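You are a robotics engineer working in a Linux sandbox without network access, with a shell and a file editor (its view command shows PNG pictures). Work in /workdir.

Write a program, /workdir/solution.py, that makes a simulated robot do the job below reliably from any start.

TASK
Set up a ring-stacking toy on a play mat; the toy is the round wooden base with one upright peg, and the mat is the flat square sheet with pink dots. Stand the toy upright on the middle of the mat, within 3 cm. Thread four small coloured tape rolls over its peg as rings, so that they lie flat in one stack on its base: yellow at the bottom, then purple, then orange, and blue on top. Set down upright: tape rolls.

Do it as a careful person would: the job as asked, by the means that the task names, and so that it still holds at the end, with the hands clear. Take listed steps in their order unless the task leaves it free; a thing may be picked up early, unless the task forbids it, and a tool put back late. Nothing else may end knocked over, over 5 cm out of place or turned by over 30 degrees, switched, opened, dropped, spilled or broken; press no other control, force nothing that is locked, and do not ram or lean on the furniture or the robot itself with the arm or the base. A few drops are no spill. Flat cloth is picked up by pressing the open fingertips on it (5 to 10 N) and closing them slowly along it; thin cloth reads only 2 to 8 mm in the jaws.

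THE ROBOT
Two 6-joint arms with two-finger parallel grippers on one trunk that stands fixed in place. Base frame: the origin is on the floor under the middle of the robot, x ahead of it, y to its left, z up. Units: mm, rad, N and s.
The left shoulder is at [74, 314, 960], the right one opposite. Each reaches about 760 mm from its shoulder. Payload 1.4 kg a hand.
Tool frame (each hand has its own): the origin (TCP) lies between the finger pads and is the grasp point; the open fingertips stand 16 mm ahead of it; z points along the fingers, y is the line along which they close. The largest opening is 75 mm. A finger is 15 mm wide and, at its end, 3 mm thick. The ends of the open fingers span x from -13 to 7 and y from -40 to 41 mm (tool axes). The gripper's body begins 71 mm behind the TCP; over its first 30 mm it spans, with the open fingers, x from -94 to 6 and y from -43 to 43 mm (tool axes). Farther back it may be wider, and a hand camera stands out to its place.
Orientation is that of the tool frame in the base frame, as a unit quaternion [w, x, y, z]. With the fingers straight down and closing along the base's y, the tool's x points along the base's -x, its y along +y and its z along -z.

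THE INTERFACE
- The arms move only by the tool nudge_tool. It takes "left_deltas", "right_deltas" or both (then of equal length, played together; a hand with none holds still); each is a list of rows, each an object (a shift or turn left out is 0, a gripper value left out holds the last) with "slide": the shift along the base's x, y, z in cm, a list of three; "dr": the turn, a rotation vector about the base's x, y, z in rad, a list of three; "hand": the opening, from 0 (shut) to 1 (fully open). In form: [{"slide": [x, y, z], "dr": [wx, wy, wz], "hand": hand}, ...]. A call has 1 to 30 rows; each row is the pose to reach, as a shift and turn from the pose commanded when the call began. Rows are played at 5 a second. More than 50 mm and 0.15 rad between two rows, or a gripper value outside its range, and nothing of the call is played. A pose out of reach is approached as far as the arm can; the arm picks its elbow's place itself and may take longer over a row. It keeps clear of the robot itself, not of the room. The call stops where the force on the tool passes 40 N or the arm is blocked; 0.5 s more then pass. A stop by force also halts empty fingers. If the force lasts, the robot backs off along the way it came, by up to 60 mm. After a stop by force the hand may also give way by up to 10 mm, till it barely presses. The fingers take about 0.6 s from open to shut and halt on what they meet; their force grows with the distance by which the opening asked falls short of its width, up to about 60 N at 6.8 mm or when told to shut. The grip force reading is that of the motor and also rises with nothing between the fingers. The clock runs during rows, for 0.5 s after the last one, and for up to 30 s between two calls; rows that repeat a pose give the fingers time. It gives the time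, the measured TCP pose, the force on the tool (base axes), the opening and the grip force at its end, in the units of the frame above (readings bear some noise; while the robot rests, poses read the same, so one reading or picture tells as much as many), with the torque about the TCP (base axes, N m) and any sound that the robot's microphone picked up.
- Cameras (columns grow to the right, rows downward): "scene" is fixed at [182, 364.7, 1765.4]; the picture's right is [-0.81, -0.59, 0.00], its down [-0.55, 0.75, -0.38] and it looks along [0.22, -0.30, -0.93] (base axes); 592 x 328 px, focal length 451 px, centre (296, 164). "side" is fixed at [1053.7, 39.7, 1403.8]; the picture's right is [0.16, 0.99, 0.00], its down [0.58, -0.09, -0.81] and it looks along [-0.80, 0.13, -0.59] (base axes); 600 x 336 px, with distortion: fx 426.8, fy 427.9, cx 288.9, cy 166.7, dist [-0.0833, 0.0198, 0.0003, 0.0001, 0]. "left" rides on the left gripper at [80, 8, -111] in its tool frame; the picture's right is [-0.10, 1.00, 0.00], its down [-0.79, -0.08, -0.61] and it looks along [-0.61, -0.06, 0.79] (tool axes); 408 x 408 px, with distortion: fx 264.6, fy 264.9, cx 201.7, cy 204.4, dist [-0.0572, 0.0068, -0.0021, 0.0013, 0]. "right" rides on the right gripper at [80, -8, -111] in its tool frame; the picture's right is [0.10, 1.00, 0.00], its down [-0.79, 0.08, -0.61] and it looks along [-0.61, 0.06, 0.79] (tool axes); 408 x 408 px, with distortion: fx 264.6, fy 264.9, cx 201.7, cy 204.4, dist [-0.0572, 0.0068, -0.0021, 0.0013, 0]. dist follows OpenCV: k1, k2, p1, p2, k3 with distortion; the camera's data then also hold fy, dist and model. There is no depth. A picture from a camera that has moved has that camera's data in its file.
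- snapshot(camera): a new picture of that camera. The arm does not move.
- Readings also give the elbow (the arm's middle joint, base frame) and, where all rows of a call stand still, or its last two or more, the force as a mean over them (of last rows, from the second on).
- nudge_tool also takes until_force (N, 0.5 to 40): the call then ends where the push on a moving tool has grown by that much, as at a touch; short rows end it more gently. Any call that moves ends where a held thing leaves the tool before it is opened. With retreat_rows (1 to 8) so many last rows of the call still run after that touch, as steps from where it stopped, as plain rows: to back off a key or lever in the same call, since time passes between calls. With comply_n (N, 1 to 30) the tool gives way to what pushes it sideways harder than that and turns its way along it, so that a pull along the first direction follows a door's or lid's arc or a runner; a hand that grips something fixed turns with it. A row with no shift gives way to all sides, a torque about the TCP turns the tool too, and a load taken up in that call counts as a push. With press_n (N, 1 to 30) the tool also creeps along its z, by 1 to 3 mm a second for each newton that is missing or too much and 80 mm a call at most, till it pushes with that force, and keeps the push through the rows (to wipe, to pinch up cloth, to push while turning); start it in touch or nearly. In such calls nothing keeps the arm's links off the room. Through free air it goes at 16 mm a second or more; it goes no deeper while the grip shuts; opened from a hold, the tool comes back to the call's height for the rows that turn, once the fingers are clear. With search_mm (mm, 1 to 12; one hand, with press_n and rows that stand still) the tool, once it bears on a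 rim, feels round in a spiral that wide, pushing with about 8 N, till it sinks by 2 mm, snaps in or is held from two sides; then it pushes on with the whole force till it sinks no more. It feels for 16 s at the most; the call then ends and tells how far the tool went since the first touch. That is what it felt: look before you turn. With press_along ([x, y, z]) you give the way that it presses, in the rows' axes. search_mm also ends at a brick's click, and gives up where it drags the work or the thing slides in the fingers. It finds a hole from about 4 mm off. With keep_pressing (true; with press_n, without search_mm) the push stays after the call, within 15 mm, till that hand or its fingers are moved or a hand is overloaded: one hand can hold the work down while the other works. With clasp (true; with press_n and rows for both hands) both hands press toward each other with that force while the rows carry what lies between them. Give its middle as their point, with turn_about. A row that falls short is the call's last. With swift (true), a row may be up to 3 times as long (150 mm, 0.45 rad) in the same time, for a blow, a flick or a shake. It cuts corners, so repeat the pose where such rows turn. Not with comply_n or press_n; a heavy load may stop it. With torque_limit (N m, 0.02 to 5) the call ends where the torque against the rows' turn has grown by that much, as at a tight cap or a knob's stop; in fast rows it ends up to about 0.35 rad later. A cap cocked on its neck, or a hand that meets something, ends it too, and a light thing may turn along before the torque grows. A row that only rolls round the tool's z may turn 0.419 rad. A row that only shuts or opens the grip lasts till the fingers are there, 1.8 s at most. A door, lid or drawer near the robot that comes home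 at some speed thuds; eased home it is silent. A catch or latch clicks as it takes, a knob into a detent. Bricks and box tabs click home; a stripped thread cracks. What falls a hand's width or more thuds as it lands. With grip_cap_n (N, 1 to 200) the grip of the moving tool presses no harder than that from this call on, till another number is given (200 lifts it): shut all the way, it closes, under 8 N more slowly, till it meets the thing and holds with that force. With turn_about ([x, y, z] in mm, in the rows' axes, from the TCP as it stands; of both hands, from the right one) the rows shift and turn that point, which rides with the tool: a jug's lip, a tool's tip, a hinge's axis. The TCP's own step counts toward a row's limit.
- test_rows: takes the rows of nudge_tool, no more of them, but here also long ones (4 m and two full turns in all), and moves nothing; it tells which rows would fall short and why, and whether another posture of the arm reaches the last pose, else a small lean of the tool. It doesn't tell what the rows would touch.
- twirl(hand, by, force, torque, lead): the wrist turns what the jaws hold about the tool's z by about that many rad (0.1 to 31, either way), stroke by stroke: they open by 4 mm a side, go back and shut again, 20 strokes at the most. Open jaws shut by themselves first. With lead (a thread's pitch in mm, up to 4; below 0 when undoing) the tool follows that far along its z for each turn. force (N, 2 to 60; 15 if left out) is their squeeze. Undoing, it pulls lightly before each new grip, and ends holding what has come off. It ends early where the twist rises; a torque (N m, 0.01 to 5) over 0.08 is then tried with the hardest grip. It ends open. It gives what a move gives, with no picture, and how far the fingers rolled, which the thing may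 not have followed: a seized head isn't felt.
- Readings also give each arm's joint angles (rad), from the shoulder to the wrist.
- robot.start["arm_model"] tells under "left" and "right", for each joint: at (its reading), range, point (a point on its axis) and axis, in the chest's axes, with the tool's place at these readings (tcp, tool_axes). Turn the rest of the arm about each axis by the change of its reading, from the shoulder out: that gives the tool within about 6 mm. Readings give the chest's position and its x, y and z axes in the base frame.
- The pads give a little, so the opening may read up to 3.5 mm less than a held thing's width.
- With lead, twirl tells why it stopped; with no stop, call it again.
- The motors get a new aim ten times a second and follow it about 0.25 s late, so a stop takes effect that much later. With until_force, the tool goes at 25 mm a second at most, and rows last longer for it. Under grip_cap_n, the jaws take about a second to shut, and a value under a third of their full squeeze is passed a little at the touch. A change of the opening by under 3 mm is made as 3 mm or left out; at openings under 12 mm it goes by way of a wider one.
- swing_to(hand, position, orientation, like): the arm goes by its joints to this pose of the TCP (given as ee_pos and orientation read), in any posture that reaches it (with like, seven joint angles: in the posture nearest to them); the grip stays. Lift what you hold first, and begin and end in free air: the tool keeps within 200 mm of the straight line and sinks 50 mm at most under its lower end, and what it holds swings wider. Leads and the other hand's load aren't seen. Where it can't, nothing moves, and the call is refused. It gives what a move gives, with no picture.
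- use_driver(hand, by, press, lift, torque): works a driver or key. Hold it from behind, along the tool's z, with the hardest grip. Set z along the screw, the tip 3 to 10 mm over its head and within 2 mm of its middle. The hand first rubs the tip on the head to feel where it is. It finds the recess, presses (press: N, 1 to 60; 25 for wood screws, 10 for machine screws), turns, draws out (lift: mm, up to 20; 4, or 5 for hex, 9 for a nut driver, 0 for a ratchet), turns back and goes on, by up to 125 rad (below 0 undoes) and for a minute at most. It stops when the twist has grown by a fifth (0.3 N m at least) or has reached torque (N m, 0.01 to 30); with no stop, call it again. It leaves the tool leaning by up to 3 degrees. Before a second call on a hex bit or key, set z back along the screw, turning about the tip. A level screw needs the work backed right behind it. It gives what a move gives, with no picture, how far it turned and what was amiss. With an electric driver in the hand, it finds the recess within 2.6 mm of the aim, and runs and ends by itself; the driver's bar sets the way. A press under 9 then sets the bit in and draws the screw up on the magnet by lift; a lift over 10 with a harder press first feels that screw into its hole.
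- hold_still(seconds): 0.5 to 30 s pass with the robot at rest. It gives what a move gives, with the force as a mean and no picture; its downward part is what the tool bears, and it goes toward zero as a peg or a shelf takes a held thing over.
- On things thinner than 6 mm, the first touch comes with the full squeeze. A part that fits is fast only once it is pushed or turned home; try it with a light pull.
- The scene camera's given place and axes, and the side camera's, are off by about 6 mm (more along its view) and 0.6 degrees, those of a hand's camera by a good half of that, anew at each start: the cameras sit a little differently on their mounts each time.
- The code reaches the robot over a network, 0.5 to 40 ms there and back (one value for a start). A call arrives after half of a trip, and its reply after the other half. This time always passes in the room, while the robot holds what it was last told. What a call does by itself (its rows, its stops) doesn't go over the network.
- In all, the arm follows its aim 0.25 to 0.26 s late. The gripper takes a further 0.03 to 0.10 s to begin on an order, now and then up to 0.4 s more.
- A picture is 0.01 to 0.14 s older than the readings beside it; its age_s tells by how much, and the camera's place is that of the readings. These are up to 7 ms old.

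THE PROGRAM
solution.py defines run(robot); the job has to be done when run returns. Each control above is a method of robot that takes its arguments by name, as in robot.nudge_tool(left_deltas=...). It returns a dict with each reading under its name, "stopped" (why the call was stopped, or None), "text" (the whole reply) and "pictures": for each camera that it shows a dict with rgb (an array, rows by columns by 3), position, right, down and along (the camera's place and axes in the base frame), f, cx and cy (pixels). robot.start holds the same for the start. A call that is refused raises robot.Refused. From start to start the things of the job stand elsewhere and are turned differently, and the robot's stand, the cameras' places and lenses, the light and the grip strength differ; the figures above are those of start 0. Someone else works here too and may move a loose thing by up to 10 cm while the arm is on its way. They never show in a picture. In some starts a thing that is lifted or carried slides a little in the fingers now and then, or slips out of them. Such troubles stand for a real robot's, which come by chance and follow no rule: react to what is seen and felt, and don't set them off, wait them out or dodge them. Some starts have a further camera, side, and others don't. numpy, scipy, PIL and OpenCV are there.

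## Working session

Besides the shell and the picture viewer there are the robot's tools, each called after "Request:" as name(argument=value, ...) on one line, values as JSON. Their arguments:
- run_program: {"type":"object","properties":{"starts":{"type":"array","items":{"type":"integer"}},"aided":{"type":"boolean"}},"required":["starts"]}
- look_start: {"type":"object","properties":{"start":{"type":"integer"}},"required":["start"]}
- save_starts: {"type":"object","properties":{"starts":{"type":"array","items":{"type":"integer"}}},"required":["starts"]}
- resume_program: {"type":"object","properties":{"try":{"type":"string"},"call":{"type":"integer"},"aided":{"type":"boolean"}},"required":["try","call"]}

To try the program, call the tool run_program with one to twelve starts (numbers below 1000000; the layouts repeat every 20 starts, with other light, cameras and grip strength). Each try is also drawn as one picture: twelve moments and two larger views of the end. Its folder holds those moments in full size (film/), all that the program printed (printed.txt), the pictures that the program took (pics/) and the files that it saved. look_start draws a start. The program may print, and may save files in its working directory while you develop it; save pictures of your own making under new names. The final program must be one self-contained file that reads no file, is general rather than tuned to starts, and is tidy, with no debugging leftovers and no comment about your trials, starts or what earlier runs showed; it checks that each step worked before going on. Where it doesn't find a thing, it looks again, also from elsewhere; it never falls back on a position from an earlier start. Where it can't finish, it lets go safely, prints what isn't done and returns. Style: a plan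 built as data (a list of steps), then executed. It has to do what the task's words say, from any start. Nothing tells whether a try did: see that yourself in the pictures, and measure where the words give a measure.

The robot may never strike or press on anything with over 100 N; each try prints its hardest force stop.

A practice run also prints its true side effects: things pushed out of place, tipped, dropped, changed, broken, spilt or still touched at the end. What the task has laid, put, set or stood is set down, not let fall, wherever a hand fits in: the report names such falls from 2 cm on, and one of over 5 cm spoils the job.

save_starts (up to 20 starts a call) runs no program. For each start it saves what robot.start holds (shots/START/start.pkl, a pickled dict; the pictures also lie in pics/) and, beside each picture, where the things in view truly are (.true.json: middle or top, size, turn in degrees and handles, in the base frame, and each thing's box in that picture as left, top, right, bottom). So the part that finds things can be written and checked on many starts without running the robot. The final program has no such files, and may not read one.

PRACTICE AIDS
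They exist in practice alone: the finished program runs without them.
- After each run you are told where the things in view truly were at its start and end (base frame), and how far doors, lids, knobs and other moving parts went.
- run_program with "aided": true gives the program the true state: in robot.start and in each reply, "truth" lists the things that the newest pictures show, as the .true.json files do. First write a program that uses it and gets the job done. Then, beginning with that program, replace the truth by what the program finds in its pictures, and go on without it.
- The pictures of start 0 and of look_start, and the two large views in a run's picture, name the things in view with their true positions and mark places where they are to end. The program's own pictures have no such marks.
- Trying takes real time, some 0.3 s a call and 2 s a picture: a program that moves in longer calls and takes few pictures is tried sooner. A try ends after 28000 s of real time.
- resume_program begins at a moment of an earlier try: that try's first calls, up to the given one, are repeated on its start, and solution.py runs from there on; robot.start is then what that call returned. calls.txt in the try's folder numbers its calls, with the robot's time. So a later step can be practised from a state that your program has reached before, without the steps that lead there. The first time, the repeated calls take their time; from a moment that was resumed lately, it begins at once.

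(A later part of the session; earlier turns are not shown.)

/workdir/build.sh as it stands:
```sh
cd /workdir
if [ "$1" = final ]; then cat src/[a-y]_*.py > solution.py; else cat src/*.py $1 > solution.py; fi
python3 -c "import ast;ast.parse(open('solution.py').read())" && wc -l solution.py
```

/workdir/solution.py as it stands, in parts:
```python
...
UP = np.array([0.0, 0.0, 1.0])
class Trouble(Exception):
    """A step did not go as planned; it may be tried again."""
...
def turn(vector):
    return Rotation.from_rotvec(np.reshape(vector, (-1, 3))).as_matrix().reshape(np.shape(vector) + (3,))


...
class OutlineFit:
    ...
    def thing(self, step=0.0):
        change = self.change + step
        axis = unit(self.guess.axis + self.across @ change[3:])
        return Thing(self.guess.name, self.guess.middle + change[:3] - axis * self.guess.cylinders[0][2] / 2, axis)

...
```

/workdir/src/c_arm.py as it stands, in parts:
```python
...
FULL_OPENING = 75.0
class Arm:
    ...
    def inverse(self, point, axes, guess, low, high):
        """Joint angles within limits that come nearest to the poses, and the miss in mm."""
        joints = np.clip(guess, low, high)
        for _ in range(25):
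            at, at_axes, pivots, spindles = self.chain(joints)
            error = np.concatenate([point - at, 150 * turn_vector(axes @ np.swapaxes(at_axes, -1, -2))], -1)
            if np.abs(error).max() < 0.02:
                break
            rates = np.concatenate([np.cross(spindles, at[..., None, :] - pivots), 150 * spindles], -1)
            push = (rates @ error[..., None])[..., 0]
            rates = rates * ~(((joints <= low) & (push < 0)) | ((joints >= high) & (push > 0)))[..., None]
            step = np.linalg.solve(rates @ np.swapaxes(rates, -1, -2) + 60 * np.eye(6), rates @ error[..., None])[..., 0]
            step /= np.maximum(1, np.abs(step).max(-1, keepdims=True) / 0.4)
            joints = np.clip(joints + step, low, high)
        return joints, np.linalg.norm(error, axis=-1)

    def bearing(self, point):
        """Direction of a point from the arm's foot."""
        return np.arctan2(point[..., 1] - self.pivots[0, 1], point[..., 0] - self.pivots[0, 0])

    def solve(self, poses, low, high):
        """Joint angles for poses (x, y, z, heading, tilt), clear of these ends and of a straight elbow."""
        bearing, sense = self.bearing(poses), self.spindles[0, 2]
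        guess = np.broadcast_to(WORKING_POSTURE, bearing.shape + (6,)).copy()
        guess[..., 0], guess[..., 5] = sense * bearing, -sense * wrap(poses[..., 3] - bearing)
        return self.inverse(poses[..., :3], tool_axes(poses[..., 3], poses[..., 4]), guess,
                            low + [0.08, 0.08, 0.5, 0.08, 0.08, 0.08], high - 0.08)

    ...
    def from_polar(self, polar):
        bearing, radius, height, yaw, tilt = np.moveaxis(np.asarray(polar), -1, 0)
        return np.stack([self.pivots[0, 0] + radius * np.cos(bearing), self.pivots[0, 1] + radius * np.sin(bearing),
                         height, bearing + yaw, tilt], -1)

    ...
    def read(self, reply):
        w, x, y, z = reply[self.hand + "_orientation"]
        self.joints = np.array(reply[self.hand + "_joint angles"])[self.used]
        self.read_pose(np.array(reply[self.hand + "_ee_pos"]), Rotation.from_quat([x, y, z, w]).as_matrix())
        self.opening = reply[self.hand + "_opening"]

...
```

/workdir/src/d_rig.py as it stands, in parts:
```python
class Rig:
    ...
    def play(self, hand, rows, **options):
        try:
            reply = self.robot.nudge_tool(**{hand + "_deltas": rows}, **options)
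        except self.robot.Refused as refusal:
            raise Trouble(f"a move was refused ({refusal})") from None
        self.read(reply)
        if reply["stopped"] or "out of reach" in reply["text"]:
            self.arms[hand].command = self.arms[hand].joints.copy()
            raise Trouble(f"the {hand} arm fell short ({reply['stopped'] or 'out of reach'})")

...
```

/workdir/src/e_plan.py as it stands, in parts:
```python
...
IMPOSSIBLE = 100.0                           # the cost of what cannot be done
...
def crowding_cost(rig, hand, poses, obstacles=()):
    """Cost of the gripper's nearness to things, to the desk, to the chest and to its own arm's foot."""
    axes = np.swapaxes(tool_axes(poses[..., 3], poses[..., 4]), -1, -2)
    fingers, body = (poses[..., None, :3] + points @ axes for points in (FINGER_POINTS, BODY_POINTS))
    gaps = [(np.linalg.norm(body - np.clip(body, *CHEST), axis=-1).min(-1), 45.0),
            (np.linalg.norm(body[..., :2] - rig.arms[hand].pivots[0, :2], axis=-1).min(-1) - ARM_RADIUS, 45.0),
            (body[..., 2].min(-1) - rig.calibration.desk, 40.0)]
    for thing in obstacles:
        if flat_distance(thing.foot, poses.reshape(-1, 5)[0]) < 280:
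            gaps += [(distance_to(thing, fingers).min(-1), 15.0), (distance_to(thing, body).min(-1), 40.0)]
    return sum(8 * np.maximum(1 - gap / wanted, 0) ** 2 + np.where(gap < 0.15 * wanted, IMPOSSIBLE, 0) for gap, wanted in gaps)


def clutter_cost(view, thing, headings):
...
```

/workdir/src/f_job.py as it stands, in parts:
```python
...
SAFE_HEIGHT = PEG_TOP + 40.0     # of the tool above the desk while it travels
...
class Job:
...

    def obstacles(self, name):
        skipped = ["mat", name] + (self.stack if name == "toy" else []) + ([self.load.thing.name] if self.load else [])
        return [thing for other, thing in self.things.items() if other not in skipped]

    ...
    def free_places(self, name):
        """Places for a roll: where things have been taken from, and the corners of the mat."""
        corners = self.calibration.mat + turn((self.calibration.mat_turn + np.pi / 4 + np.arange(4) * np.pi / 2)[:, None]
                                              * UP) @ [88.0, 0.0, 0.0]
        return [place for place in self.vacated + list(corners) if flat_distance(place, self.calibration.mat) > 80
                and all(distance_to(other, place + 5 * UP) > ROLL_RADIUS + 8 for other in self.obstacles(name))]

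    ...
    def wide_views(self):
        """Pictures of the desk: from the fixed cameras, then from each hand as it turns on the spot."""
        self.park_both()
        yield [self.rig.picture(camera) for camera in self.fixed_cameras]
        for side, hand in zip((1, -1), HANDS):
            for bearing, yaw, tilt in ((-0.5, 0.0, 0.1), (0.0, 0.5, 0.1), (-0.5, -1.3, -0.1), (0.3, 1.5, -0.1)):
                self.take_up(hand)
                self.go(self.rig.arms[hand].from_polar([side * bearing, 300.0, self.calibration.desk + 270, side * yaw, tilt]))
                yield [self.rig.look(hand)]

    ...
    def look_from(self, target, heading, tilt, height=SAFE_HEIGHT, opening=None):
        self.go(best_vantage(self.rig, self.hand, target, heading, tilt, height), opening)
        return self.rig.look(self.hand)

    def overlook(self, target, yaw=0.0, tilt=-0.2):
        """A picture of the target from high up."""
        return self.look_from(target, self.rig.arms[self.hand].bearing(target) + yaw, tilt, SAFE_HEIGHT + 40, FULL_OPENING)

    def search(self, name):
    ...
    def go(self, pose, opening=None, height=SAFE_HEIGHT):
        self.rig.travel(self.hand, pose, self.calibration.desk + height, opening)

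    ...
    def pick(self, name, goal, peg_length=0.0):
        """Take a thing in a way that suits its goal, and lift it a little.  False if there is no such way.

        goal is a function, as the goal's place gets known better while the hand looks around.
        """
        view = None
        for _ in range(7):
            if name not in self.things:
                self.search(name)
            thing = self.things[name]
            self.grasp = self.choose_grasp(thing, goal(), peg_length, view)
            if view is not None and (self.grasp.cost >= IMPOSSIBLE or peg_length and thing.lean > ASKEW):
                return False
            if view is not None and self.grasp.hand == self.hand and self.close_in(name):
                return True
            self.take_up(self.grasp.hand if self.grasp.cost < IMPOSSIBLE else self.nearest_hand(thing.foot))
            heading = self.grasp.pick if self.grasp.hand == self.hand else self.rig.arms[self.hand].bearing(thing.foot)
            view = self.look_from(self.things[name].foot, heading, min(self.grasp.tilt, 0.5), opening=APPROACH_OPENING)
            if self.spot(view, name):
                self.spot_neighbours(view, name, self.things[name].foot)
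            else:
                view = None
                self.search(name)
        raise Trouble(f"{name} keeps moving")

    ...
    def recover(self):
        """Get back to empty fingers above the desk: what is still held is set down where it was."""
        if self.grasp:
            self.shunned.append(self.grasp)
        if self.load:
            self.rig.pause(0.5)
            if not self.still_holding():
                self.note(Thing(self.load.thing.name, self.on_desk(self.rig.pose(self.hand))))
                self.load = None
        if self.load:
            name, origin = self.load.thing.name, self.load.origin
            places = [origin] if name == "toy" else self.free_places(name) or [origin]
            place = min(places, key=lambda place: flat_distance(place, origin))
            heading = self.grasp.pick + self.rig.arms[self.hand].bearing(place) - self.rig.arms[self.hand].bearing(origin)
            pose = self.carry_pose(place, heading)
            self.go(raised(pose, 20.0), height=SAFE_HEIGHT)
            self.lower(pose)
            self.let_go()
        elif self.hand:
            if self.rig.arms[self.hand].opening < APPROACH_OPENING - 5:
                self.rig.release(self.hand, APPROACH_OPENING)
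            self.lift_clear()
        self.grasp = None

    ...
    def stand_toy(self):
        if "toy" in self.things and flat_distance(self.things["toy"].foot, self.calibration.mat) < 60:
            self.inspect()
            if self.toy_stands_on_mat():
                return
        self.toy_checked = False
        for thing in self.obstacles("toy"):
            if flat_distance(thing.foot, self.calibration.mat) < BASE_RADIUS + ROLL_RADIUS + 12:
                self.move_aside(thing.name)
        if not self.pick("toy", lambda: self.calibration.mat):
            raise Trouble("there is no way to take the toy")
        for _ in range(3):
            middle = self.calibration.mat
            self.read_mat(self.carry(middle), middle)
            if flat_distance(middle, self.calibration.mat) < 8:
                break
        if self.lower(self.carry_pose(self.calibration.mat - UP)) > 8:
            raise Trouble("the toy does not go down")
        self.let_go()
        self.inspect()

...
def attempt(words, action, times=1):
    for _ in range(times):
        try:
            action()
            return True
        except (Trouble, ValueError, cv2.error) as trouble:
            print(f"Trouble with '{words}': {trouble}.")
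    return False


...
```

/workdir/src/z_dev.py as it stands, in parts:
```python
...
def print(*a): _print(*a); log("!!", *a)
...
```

```bash
cd /workdir && python3 - <<'EOF'
def sub(p,a,b):
    s=open(p).read(); assert s.count(a)==1,(p,a); open(p,'w').write(s.replace(a,b))
sub('src/c_arm.py','''            step = np.linalg.solve(rates @ np.swapaxes(rates, -1, -2) + 60 * np.eye(6), rates @ error[..., None])[..., 0]
''','''            damped = rates @ np.swapaxes(rates, -1, -2) + 60 * np.eye(6)
            step = np.linalg.solve(damped, rates @ error[..., None])[..., 0]
''')
sub('src/e_plan.py','''    return sum(8 * np.maximum(1 - gap / wanted, 0) ** 2 + np.where(gap < 0.15 * wanted, IMPOSSIBLE, 0) for gap, wanted in gaps)
''','''    return sum(8 * np.maximum(1 - gap / wanted, 0) ** 2 + np.where(gap < 0.15 * wanted, IMPOSSIBLE, 0)
               for gap, wanted in gaps)
''')
sub('src/f_job.py','''        corners = self.calibration.mat + turn((self.calibration.mat_turn + np.pi / 4 + np.arange(4) * np.pi / 2)[:, None]
                                              * UP) @ [88.0, 0.0, 0.0]
''','''        diagonals = self.calibration.mat_turn + np.pi / 4 + np.arange(4) * np.pi / 2
        corners = self.calibration.mat + turn(diagonals[:, None] * UP) @ [88.0, 0.0, 0.0]
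''')
sub('src/f_job.py','''                self.go(self.rig.arms[hand].from_polar([side * bearing, 300.0, self.calibration.desk + 270, side * yaw, tilt]))
''','''                polar = [side * bearing, 300.0, self.calibration.desk + 270, side * yaw, tilt]
                self.go(self.rig.arms[hand].from_polar(polar))
''')
sub('src/f_job.py','''        return self.look_from(target, self.rig.arms[self.hand].bearing(target) + yaw, tilt, SAFE_HEIGHT + 40, FULL_OPENING)
''','''        return self.look_from(target, self.bearing(target) + yaw, tilt, SAFE_HEIGHT + 40, FULL_OPENING)
''')
sub('src/f_job.py','''self.grasp.pick + self.rig.arms[self.hand].bearing(place) - self.rig.arms[self.hand].bearing(origin)''','''self.grasp.pick + self.bearing(place) - self.bearing(origin)''')
sub('src/f_job.py','''else self.rig.arms[self.hand].bearing(thing.foot)''','''else self.bearing(thing.foot)''')
sub('src/f_job.py','''    def obstacles(self, name):
''','''    def bearing(self, place):
        return self.rig.arms[self.hand].bearing(place)

    def obstacles(self, name):
''')
sub('src/f_job.py','''except (Trouble, ValueError, cv2.error) as trouble''','''except (Trouble, ValueError, LookupError, cv2.error) as trouble''')
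sub('src/f_job.py','''        if not self.pick("toy", lambda: self.calibration.mat):''','''        if not self.pick("toy", lambda: self.calibration.mat):''')
sub('src/d_rig.py','''            raise Trouble(f"the {hand} arm fell short ({reply['stopped'] or 'out of reach'})")''','''            raise Trouble(reply["stopped"] or f"a pose is out of the {hand} arm's reach")''')
EOF
sh build.sh final && awk 'length>120' solution.py; python3 - <<'EOF'
import re
s=open('/workdir/solution.py').read()
print([s[:m.start()].count('\n') for m in re.finditer(r'\n{4,}',s)])
print([s[:m.start()].count('\n') for m in re.finditer(r'[^\n]\n\n?(class |def |# ---)',s) if not s[:m.start()+1].split('\n')[-1].startswith(('@','# ---'))])
EOF
cp solution.py final_v1.py; md5sum solution.py
```

```text
1496 solution.py
[714]
[]
c2f54cd84f6619ca83c7bd15f3bf0892  solution.py
```

```bash
cd /workdir && python3 - <<'EOF'
p='src/d_rig.py'; s=open(p).read(); open(p,'w').write('\n\n'+s.lstrip('\n'))
p='src/c_arm.py'; s=open(p).read(); open(p,'w').write(s.rstrip('\n')+'\n')
EOF
sh build.sh final && sed -n '708,722p' solution.py && cp solution.py final_v1.py && md5sum solution.py
```

```text
1495 solution.py
        loose = [0, 1, 3]
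        self.state[loose] = np.r_[(view.point - turn(angle * UP) @ eye)[:2], angle]
        self.spread[loose, :] = self.spread[:, loose] = 0
        self.spread[loose, loose] = [200.0 ** 2, 200.0 ** 2, 1.0]
        if self.update(residual, 40):
            return True
        self.state, self.spread = before
        return False


class Rig:
    """The robot's pictures and motions.  A pose is (x, y, z, heading, tilt) with level jaws."""

    def __init__(self, robot):
        self.robot = robot
0cfbb4f8267d2b450470bf8afa3eccf2  solution.py
```

Request:
run_program(starts=[1100,2201,3302,4403,5504,6605,7706,8807,9908,10009])

```text
start 1100: the program ran to its end; ended at 242 s after 128 calls; force stops 0; side effects: none; picture: runs/012_start1100/film.png
truly, at the start (base frame, mm): tape roll stand middle [508.0, 368.0, 802.0], turned -64.0 degrees; dotted paper sheet middle [455.0, 50.0, 750.0], its own corners [[374.0, 121.0, 750.0], [384.0, -31.0, 750.0], [536.0, -21.0, 750.0], [526.0, 131.0, 750.0]], 100% lying open; washi tape roll middle [402.0, 298.0, 757.0], turned 172.0 degrees; peg of the tape roll stand top [508.0, 368.0, 762.0], turned -64.0 degrees; washi tape roll middle [360.0, -70.0, 757.0], turned 108.0 degrees; washi tape roll middle [443.0, -154.0, 757.0], turned -76.0 degrees; washi tape roll middle [500.0, -60.0, 757.0], turned 100.0 degrees; journal pen middle [612.0, -129.0, 756.0], turned 2.0 degrees; pen cap middle [616.0, -186.0, 756.0], turned 2.0 degrees
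truly, at the end (base frame, mm): tape roll stand middle [455.0, 52.0, 802.0], turned -106.0 degrees; dotted paper sheet middle [455.0, 50.0, 750.0], its own corners [[374.0, 120.0, 750.0], [384.0, -31.0, 750.0], [536.0, -21.0, 750.0], [526.0, 131.0, 750.0]], 100% lying open; washi tape roll middle [456.0, 48.0, 770.0], turned 59.0 degrees; peg of the tape roll stand top [455.0, 52.0, 762.0], turned -106.0 degrees; washi tape roll middle [457.0, 51.0, 785.0], turned 127.0 degrees; washi tape roll middle [455.0, 53.0, 800.0], turned -54.0 degrees; washi tape roll middle [455.0, 53.0, 815.0], turned 114.0 degrees
truly, parts that move: brayer drum turns from 0 (shut) to 360 (open) degrees: -0 at the start, -0 to -0 on the way, -0 at the end; tweezer leg turns from 0 (shut) to 3 (open) degrees: -0 at the start, -0 to -0 on the way, -0 at the end; tape runner roller turns from 0 (shut) to 360 (open) degrees: -0 at the start, -0 to -0 on the way, -0 at the end; album ring half turns from 0 (shut) to 100 (open) degrees: 0 at the start, 0 to 0 on the way, 0 at the end
Done.

start 2201: the program ran to its end; ended at 256 s after 134 calls; force stops 0; side effects: none; picture: runs/012_start2201/film.png
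truly, at the start (base frame, mm): tape roll stand middle [597.0, 181.0, 802.0], turned -113.0 degrees; dotted paper sheet middle [428.0, -3.0, 750.0], its own corners [[420.0, 104.0, 750.0], [321.0, -11.0, 750.0], [435.0, -111.0, 750.0], [535.0, 4.0, 750.0]], 100% lying open; washi tape roll middle [514.0, 248.0, 757.0], turned 81.0 degrees; peg of the tape roll stand top [597.0, 181.0, 762.0], turned -113.0 degrees; washi tape roll middle [310.0, -71.0, 757.0], turned -113.0 degrees; washi tape roll middle [277.0, -216.0, 757.0], turned -111.0 degrees; washi tape roll middle [475.0, -124.0, 757.0], turned -30.0 degrees; journal pen middle [412.0, -241.0, 756.0], turned -43.0 degrees; pen cap middle [375.0, -284.0, 756.0], turned -43.0 degrees; album ring middle [394.0, -349.0, 752.0], turned -135.0 degrees; tweezer leg middle [537.0, -207.0, 754.0], turned to -0.0 degrees (shut 0.0, open 3.0); album ring half middle [374.0, -371.0, 752.0], turned to 0.0 degrees (shut 0.0, open 100.0); leaf-shaped ink pad lid middle [516.0, -300.0, 763.0], turned -162.0 degrees; leaf-shaped ink pad middle [516.0, -300.0, 757.0], turned -162.0 degrees; brayer drum middle [608.0, -64.0, 763.0], turned to -0.0 degrees (shut 0.0, open 360.0); metal charm middle [539.0, -279.0, 752.0], turned -139.0 degrees
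truly, at the end (base frame, mm): tape roll stand middle [428.0, -4.0, 802.0], turned -140.0 degrees; dotted paper sheet middle [428.0, -3.0, 750.0], its own corners [[420.0, 104.0, 750.0], [321.0, -11.0, 750.0], [435.0, -111.0, 750.0], [535.0, 4.0, 750.0]], 100% lying open; washi tape roll middle [428.0, -4.0, 770.0], turned 43.0 degrees; peg of the tape roll stand top [428.0, -4.0, 762.0], turned -140.0 degrees; washi tape roll middle [431.0, -2.0, 785.0], turned -97.0 degrees; washi tape roll middle [430.0, -4.0, 800.0], turned -74.0 degrees; washi tape roll middle [430.0, -1.0, 815.0], turned -15.0 degrees; jar lid middle [371.0, -583.0, 834.0], turned -135.0 degrees; journal card middle [244.0, -442.0, 750.0], turned -133.0 degrees; square ink pad lid middle [322.0, -506.0, 762.0], turned -127.0 degrees; wooden stamp middle [269.0, -566.0, 761.0], turned -121.0 degrees; journal card middle [180.0, -515.0, 750.0], turned -147.0 degrees; square ink pad middle [322.0, -506.0, 756.0], turned -127.0 degrees; bead jar middle [371.0, -583.0, 794.0], turned -135.0 degrees; lace strip middle [116.0, -574.0, 751.0], its own corners [[94.0, -521.0, 750.0], [77.0, -534.0, 750.0], [138.0, -628.0, 750.0], [155.0, -614.0, 750.0]], 100% lying open; album ring half middle [374.0, -371.0, 752.0], turned to 0.0 degrees (shut 0.0, open 100.0)
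truly, parts that move: tweezer leg turns from 0 (shut) to 3 (open) degrees: -0 at the start, -0 to -0 on the way, -0 at the end; album ring half turns from 0 (shut) to 100 (open) degrees: 0 at the start, 0 to 0 on the way, 0 at the end; brayer drum turns from 0 (shut) to 360 (open) degrees: -0 at the start, -0 to -0 on the way, -0 at the end; tape runner roller turns from 0 (shut) to 360 (open) degrees: -0 at the start, -0 to -0 on the way, -0 at the end
Done.

start 3302: the program ran to its end; ended at 247 s after 128 calls; force stops 0; side effects: none; picture: runs/012_start3302/film.png
truly, at the start (base frame, mm): tape roll stand middle [520.0, 324.0, 802.0], turned -113.0 degrees; dotted paper sheet middle [505.0, 50.0, 750.0], its own corners [[424.0, 120.0, 750.0], [434.0, -31.0, 750.0], [586.0, -21.0, 750.0], [576.0, 131.0, 750.0]], 100% lying open; washi tape roll middle [490.0, 164.0, 757.0], turned -48.0 degrees; peg of the tape roll stand top [520.0, 324.0, 762.0], turned -113.0 degrees; washi tape roll middle [455.0, -153.0, 757.0], turned 91.0 degrees; washi tape roll middle [530.0, -287.0, 757.0], turned -4.0 degrees; washi tape roll middle [565.0, -92.0, 757.0], turned 110.0 degrees
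truly, at the end (base frame, mm): tape roll stand middle [504.0, 50.0, 802.0], turned -147.0 degrees; dotted paper sheet middle [505.0, 50.0, 750.0], its own corners [[424.0, 120.0, 750.0], [435.0, -31.0, 750.0], [586.0, -20.0, 750.0], [575.0, 131.0, 750.0]], 100% lying open; washi tape roll middle [504.0, 48.0, 770.0], turned -60.0 degrees; peg of the tape roll stand top [504.0, 50.0, 762.0], turned -147.0 degrees; washi tape roll middle [505.0, 51.0, 785.0], turned 107.0 degrees; washi tape roll middle [506.0, 51.0, 800.0], turned 32.0 degrees; washi tape roll middle [505.0, 50.0, 815.0], turned 126.0 degrees
truly, parts that move: brayer drum turns from 0 (shut) to 360 (open) degrees: -0 at the start, -0 to -0 on the way, -0 at the end; tweezer leg turns from 0 (shut) to 3 (open) degrees: -0 at the start, -0 to -0 on the way, -0 at the end; tape runner roller turns from 0 (shut) to 360 (open) degrees: -0 at the start, -0 to -0 on the way, -0 at the end; album ring half turns from 0 (shut) to 100 (open) degrees: 0 at the start, 0 to 0 on the way, 0 at the end
Done.

start 4403: the program ran to its end; ended at 245 s after 128 calls; force stops 0; side effects: none; picture: runs/012_start4403/film.png
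truly, at the start (base frame, mm): tape roll stand middle [406.0, 288.0, 802.0], turned 143.0 degrees; dotted paper sheet middle [405.0, 50.0, 750.0], its own corners [[324.0, 120.0, 750.0], [334.0, -31.0, 750.0], [486.0, -21.0, 750.0], [476.0, 131.0, 750.0]], 100% lying open; washi tape roll middle [348.0, 169.0, 757.0], turned -46.0 degrees; peg of the tape roll stand top [406.0, 288.0, 762.0], turned 143.0 degrees; washi tape roll middle [392.0, -177.0, 757.0], turned 159.0 degrees; washi tape roll middle [432.0, -286.0, 757.0], turned 164.0 degrees; washi tape roll middle [464.0, -115.0, 757.0], turned -141.0 degrees; journal pen middle [562.0, -129.0, 756.0], turned 2.0 degrees; pen cap middle [566.0, -186.0, 756.0], turned 2.0 degrees; brayer drum middle [575.0, 135.0, 763.0], turned to -0.0 degrees (shut 0.0, open 360.0); tweezer leg middle [626.0, -17.0, 754.0], turned to -0.0 degrees (shut 0.0, open 3.0); tweezers middle [634.0, -22.0, 750.0], turned -47.0 degrees
truly, at the end (base frame, mm): tape roll stand middle [403.0, 51.0, 802.0], turned 111.0 degrees; dotted paper sheet middle [405.0, 50.0, 750.0], its own corners [[324.0, 121.0, 750.0], [334.0, -31.0, 750.0], [486.0, -21.0, 750.0], [476.0, 131.0, 750.0]], 100% lying open; washi tape roll middle [400.0, 52.0, 770.0], turned -13.0 degrees; peg of the tape roll stand top [403.0, 51.0, 762.0], turned 111.0 degrees; washi tape roll middle [402.0, 52.0, 785.0], turned 177.0 degrees; washi tape roll middle [402.0, 51.0, 800.0], turned -152.0 degrees; washi tape roll middle [403.0, 52.0, 815.0], turned -120.0 degrees; journal card middle [592.0, -487.0, 750.0], turned -102.0 degrees; journal card middle [585.0, -390.0, 750.0], turned -88.0 degrees; lace strip middle [588.0, -575.0, 751.0], its own corners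 [[535.0, -552.0, 750.0], [532.0, -573.0, 750.0], [641.0, -597.0, 750.0], [644.0, -575.0, 750.0]], 100% lying open
truly, parts that move: brayer drum turns from 0 (shut) to 360 (open) degrees: -0 at the start, -0 to -0 on the way, -0 at the end; tweezer leg turns from 0 (shut) to 3 (open) degrees: -0 at the start, -0 to -0 on the way, -0 at the end; tape runner roller turns from 0 (shut) to 360 (open) degrees: -0 at the start, -0 to -0 on the way, -0 at the end; album ring half turns from 0 (shut) to 100 (open) degrees: 0 at the start, 0 to 0 on the way, 0 at the end
Done.

start 5504: the program ran to its end; ended at 244 s after 129 calls; force stops 0; side effects: none; picture: runs/012_start5504/film.png
truly, at the start (base frame, mm): tape roll stand middle [514.0, 295.0, 802.0], turned -18.0 degrees; dotted paper sheet middle [505.0, 50.0, 750.0], its own corners [[424.0, 120.0, 750.0], [434.0, -31.0, 750.0], [586.0, -21.0, 750.0], [576.0, 131.0, 750.0]], 100% lying open; washi tape roll middle [413.0, 269.0, 757.0], turned 115.0 degrees; peg of the tape roll stand top [514.0, 295.0, 762.0], turned -18.0 degrees; washi tape roll middle [391.0, -39.0, 757.0], turned -91.0 degrees; washi tape roll middle [502.0, -182.0, 757.0], turned 47.0 degrees; washi tape roll middle [607.0, -93.0, 757.0], turned 134.0 degrees
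truly, at the end (base frame, mm): tape roll stand middle [504.0, 51.0, 802.0], turned -47.0 degrees; dotted paper sheet middle [505.0, 50.0, 750.0], its own corners [[424.0, 120.0, 750.0], [435.0, -31.0, 750.0], [586.0, -21.0, 750.0], [576.0, 131.0, 750.0]], 100% lying open; washi tape roll middle [505.0, 51.0, 769.0], turned 90.0 degrees; peg of the tape roll stand top [504.0, 51.0, 762.0], turned -47.0 degrees; washi tape roll middle [505.0, 53.0, 784.0], turned -74.0 degrees; washi tape roll middle [505.0, 52.0, 799.0], turned 71.0 degrees; washi tape roll middle [505.0, 52.0, 814.0], turned 152.0 degrees
truly, parts that move: brayer drum turns from 0 (shut) to 360 (open) degrees: -0 at the start, -0 to -0 on the way, -0 at the end; tweezer leg turns from 0 (shut) to 3 (open) degrees: -0 at the start, -0 to -0 on the way, -0 at the end; tape runner roller turns from 0 (shut) to 360 (open) degrees: -0 at the start, -0 to -0 on the way, -0 at the end; album ring half turns from 0 (shut) to 100 (open) degrees: 0 at the start, 0 to 0 on the way, 0 at the end
Done.

start 6605: the program ran to its end; ended at 244 s after 128 calls; force stops 0; side effects: none; picture: runs/012_start6605/film.png
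truly, at the start (base frame, mm): tape roll stand middle [424.0, 392.0, 802.0], turned -149.0 degrees; dotted paper sheet middle [455.0, 100.0, 750.0], its own corners [[374.0, 170.0, 750.0], [384.0, 19.0, 750.0], [536.0, 29.0, 750.0], [526.0, 181.0, 750.0]], 100% lying open; washi tape roll middle [374.0, 283.0, 757.0], turned -153.0 degrees; peg of the tape roll stand top [424.0, 392.0, 762.0], turned -149.0 degrees; washi tape roll middle [369.0, -65.0, 757.0], turned 25.0 degrees; washi tape roll middle [474.0, -234.0, 757.0], turned 162.0 degrees; washi tape roll middle [558.0, -44.0, 757.0], turned -20.0 degrees; brayer roller middle [625.0, 255.0, 758.0], turned -90.0 degrees; brayer drum middle [625.0, 185.0, 763.0], turned to -0.0 degrees (shut 0.0, open 360.0); journal pen middle [612.0, -79.0, 756.0], turned 2.0 degrees; pen cap middle [616.0, -136.0, 756.0], turned 2.0 degrees
truly, at the end (base frame, mm): tape roll stand middle [454.0, 102.0, 802.0], turned 169.0 degrees; dotted paper sheet middle [455.0, 100.0, 750.0], its own corners [[374.0, 171.0, 750.0], [384.0, 19.0, 750.0], [536.0, 30.0, 750.0], [525.0, 181.0, 750.0]], 100% lying open; washi tape roll middle [456.0, 100.0, 770.0], turned 115.0 degrees; peg of the tape roll stand top [454.0, 102.0, 762.0], turned 169.0 degrees; washi tape roll middle [455.0, 103.0, 785.0], turned 50.0 degrees; washi tape roll middle [455.0, 103.0, 800.0], turned -159.0 degrees; washi tape roll middle [454.0, 102.0, 815.0], turned 1.0 degrees
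truly, parts that move: brayer drum turns from 0 (shut) to 360 (open) degrees: -0 at the start, -0 to -0 on the way, -0 at the end; tweezer leg turns from 0 (shut) to 3 (open) degrees: -0 at the start, -0 to -0 on the way, -0 at the end; tape runner roller turns from 0 (shut) to 360 (open) degrees: -0 at the start, -0 to -0 on the way, -0 at the end; album ring half turns from 0 (shut) to 100 (open) degrees: 0 at the start, 0 to 0 on the way, 0 at the end
Done.

start 7706: the program ran to its end; ended at 254 s after 140 calls; force stops 0; side effects: none; picture: runs/012_start7706/film.png
truly, at the start (base frame, mm): tape roll stand middle [462.0, 321.0, 802.0], turned -32.0 degrees; dotted paper sheet middle [455.0, 50.0, 750.0], its own corners [[374.0, 120.0, 750.0], [384.0, -31.0, 750.0], [536.0, -21.0, 750.0], [526.0, 131.0, 750.0]], 100% lying open; washi tape roll middle [358.0, 186.0, 757.0], turned 128.0 degrees; peg of the tape roll stand top [462.0, 321.0, 762.0], turned -32.0 degrees; washi tape roll middle [391.0, -117.0, 757.0], turned -12.0 degrees; washi tape roll middle [445.0, -310.0, 757.0], turned -123.0 degrees; washi tape roll middle [519.0, -120.0, 757.0], turned 102.0 degrees; journal pen middle [612.0, -129.0, 756.0], turned 2.0 degrees
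truly, at the end (base frame, mm): tape roll stand middle [456.0, 49.0, 802.0], turned -69.0 degrees; dotted paper sheet middle [456.0, 49.0, 750.0], its own corners [[374.0, 119.0, 750.0], [386.0, -33.0, 750.0], [537.0, -21.0, 750.0], [525.0, 131.0, 750.0]], 100% lying open; washi tape roll middle [458.0, 48.0, 769.0], turned -174.0 degrees; peg of the tape roll stand top [456.0, 49.0, 762.0], turned -69.0 degrees; washi tape roll middle [458.0, 50.0, 784.0], turned 8.0 degrees; washi tape roll middle [455.0, 50.0, 799.0], turned -79.0 degrees; washi tape roll middle [454.0, 48.0, 814.0], turned 116.0 degrees
truly, parts that move: brayer drum turns from 0 (shut) to 360 (open) degrees: -0 at the start, -0 to -0 on the way, -0 at the end; tweezer leg turns from 0 (shut) to 3 (open) degrees: -0 at the start, -0 to -0 on the way, -0 at the end; tape runner roller turns from 0 (shut) to 360 (open) degrees: -0 at the start, -0 to -0 on the way, -0 at the end; album ring half turns from 0 (shut) to 100 (open) degrees: 0 at the start, 0 to 0 on the way, 0 at the end
Done.

start 8807: the program ran to its end; ended at 250 s after 129 calls; force stops 0; side effects: none; picture: runs/012_start8807/film.png
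truly, at the start (base frame, mm): tape roll stand middle [559.0, 212.0, 802.0], turned -66.0 degrees; dotted paper sheet middle [505.0, 50.0, 750.0], its own corners [[424.0, 120.0, 750.0], [434.0, -31.0, 750.0], [586.0, -21.0, 750.0], [576.0, 131.0, 750.0]], 100% lying open; washi tape roll middle [423.0, 159.0, 757.0], turned -102.0 degrees; peg of the tape roll stand top [559.0, 212.0, 762.0], turned -66.0 degrees; washi tape roll middle [436.0, -153.0, 757.0], turned 94.0 degrees; washi tape roll middle [557.0, -280.0, 757.0], turned -99.0 degrees; washi tape roll middle [600.0, -132.0, 757.0], turned -95.0 degrees
truly, at the end (base frame, mm): tape roll stand middle [506.0, 51.0, 802.0], turned -98.0 degrees; dotted paper sheet middle [506.0, 50.0, 750.0], its own corners [[424.0, 120.0, 750.0], [436.0, -31.0, 750.0], [587.0, -19.0, 750.0], [575.0, 132.0, 750.0]], 100% lying open; washi tape roll middle [507.0, 51.0, 770.0], turned -110.0 degrees; peg of the tape roll stand top [506.0, 51.0, 762.0], turned -98.0 degrees; washi tape roll middle [507.0, 53.0, 785.0], turned 115.0 degrees; washi tape roll middle [506.0, 52.0, 800.0], turned -62.0 degrees; washi tape roll middle [505.0, 50.0, 815.0], turned -74.0 degrees
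truly, parts that move: brayer drum turns from 0 (shut) to 360 (open) degrees: -0 at the start, -0 to -0 on the way, -0 at the end; tweezer leg turns from 0 (shut) to 3 (open) degrees: -0 at the start, -0 to -0 on the way, -0 at the end; tape runner roller turns from 0 (shut) to 360 (open) degrees: -0 at the start, -0 to -0 on the way, -0 at the end; album ring half turns from 0 (shut) to 100 (open) degrees: 0 at the start, 0 to 0 on the way, 0 at the end
Done.

start 9908: the program ran to its end; ended at 249 s after 131 calls; force stops 0; side effects: none; picture: runs/012_start9908/film.png
truly, at the start (base frame, mm): tape roll stand middle [539.0, 273.0, 802.0], turned 134.0 degrees; dotted paper sheet middle [505.0, 50.0, 750.0], its own corners [[424.0, 120.0, 750.0], [434.0, -31.0, 750.0], [586.0, -21.0, 750.0], [576.0, 131.0, 750.0]], 100% lying open; washi tape roll middle [405.0, 231.0, 757.0], turned 157.0 degrees; peg of the tape roll stand top [539.0, 273.0, 762.0], turned 134.0 degrees; washi tape roll middle [424.0, -127.0, 757.0], turned 147.0 degrees; washi tape roll middle [516.0, -262.0, 757.0], turned 134.0 degrees; washi tape roll middle [612.0, -65.0, 757.0], turned -105.0 degrees
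truly, at the end (base frame, mm): tape roll stand middle [505.0, 53.0, 802.0], turned 108.0 degrees; dotted paper sheet middle [505.0, 50.0, 750.0], its own corners [[424.0, 120.0, 750.0], [435.0, -31.0, 750.0], [587.0, -20.0, 750.0], [576.0, 131.0, 750.0]], 100% lying open; washi tape roll middle [504.0, 52.0, 769.0], turned 139.0 degrees; peg of the tape roll stand top [505.0, 53.0, 762.0], turned 108.0 degrees; washi tape roll middle [504.0, 54.0, 784.0], turned 168.0 degrees; washi tape roll middle [507.0, 55.0, 799.0], turned 169.0 degrees; washi tape roll middle [505.0, 54.0, 814.0], turned -88.0 degrees
truly, parts that move: brayer drum turns from 0 (shut) to 360 (open) degrees: -0 at the start, -0 to -0 on the way, -0 at the end; tweezer leg turns from 0 (shut) to 3 (open) degrees: -0 at the start, -0 to -0 on the way, -0 at the end; tape runner roller turns from 0 (shut) to 360 (open) degrees: -0 at the start, -0 to -0 on the way, -0 at the end; album ring half turns from 0 (shut) to 100 (open) degrees: 0 at the start, 0 to 0 on the way, 0 at the end
Done.

start 10009: the program ran to its end; ended at 245 s after 128 calls; force stops 0; side effects: none; picture: runs/012_start10009/film.png
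truly, at the start (base frame, mm): tape roll stand middle [562.0, 294.0, 802.0], turned 81.0 degrees; dotted paper sheet middle [505.0, 50.0, 750.0], its own corners [[424.0, 120.0, 750.0], [434.0, -31.0, 750.0], [586.0, -21.0, 750.0], [576.0, 131.0, 750.0]], 100% lying open; washi tape roll middle [424.0, 174.0, 757.0], turned 72.0 degrees; peg of the tape roll stand top [562.0, 294.0, 762.0], turned 81.0 degrees; washi tape roll middle [415.0, -83.0, 757.0], turned 118.0 degrees; washi tape roll middle [503.0, -188.0, 757.0], turned 132.0 degrees; washi tape roll middle [614.0, -171.0, 757.0], turned 79.0 degrees
truly, at the end (base frame, mm): tape roll stand middle [505.0, 52.0, 802.0], turned 52.0 degrees; dotted paper sheet middle [502.0, 51.0, 750.0], its own corners [[421.0, 121.0, 750.0], [431.0, -30.0, 750.0], [583.0, -20.0, 750.0], [572.0, 132.0, 750.0]], 100% lying open; washi tape roll middle [504.0, 50.0, 770.0], turned 61.0 degrees; peg of the tape roll stand top [505.0, 52.0, 762.0], turned 52.0 degrees; washi tape roll middle [505.0, 53.0, 785.0], turned 136.0 degrees; washi tape roll middle [506.0, 52.0, 800.0], turned 157.0 degrees; washi tape roll middle [504.0, 52.0, 815.0], turned 105.0 degrees
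truly, parts that move: brayer drum turns from 0 (shut) to 360 (open) degrees: -0 at the start, -0 to -0 on the way, -0 at the end; tweezer leg turns from 0 (shut) to 3 (open) degrees: -0 at the start, -0 to -0 on the way, -0 at the end; tape runner roller turns from 0 (shut) to 360 (open) degrees: -0 at the start, -0 to -0 on the way, -0 at the end; album ring half turns from 0 (shut) to 100 (open) degrees: 0 at the start, 0 to 0 on the way, 0 at the end
Done.
```

```bash
cd /workdir && cat > t_end.py <<'EOF'
import sys,glob,json,cv2,numpy as np
ims=[]
for run in sorted(glob.glob('runs/'+sys.argv[1])):
    f=sorted(glob.glob(run+'/pics/*_left.png')+glob.glob(run+'/pics/*_right.png'))[-1]
    im=cv2.imread(f)[70:290,94:314]; im=cv2.resize(np.clip(im*(200/np.percentile(im,90)),0,255).astype(np.uint8),(260,260),interpolation=cv2.INTER_CUBIC)
    cv2.putText(im,run.split('start')[1],(4,16),0,0.55,(0,0,255),2); ims.append(im)
while len(ims)%5: ims.append(ims[0]*0)
cv2.imwrite('v/end.png',np.vstack([np.hstack(ims[i:i+5]) for i in range(0,len(ims),5)]))
EOF
python3 t_end.py '012*'
```

```text
(no output)
```

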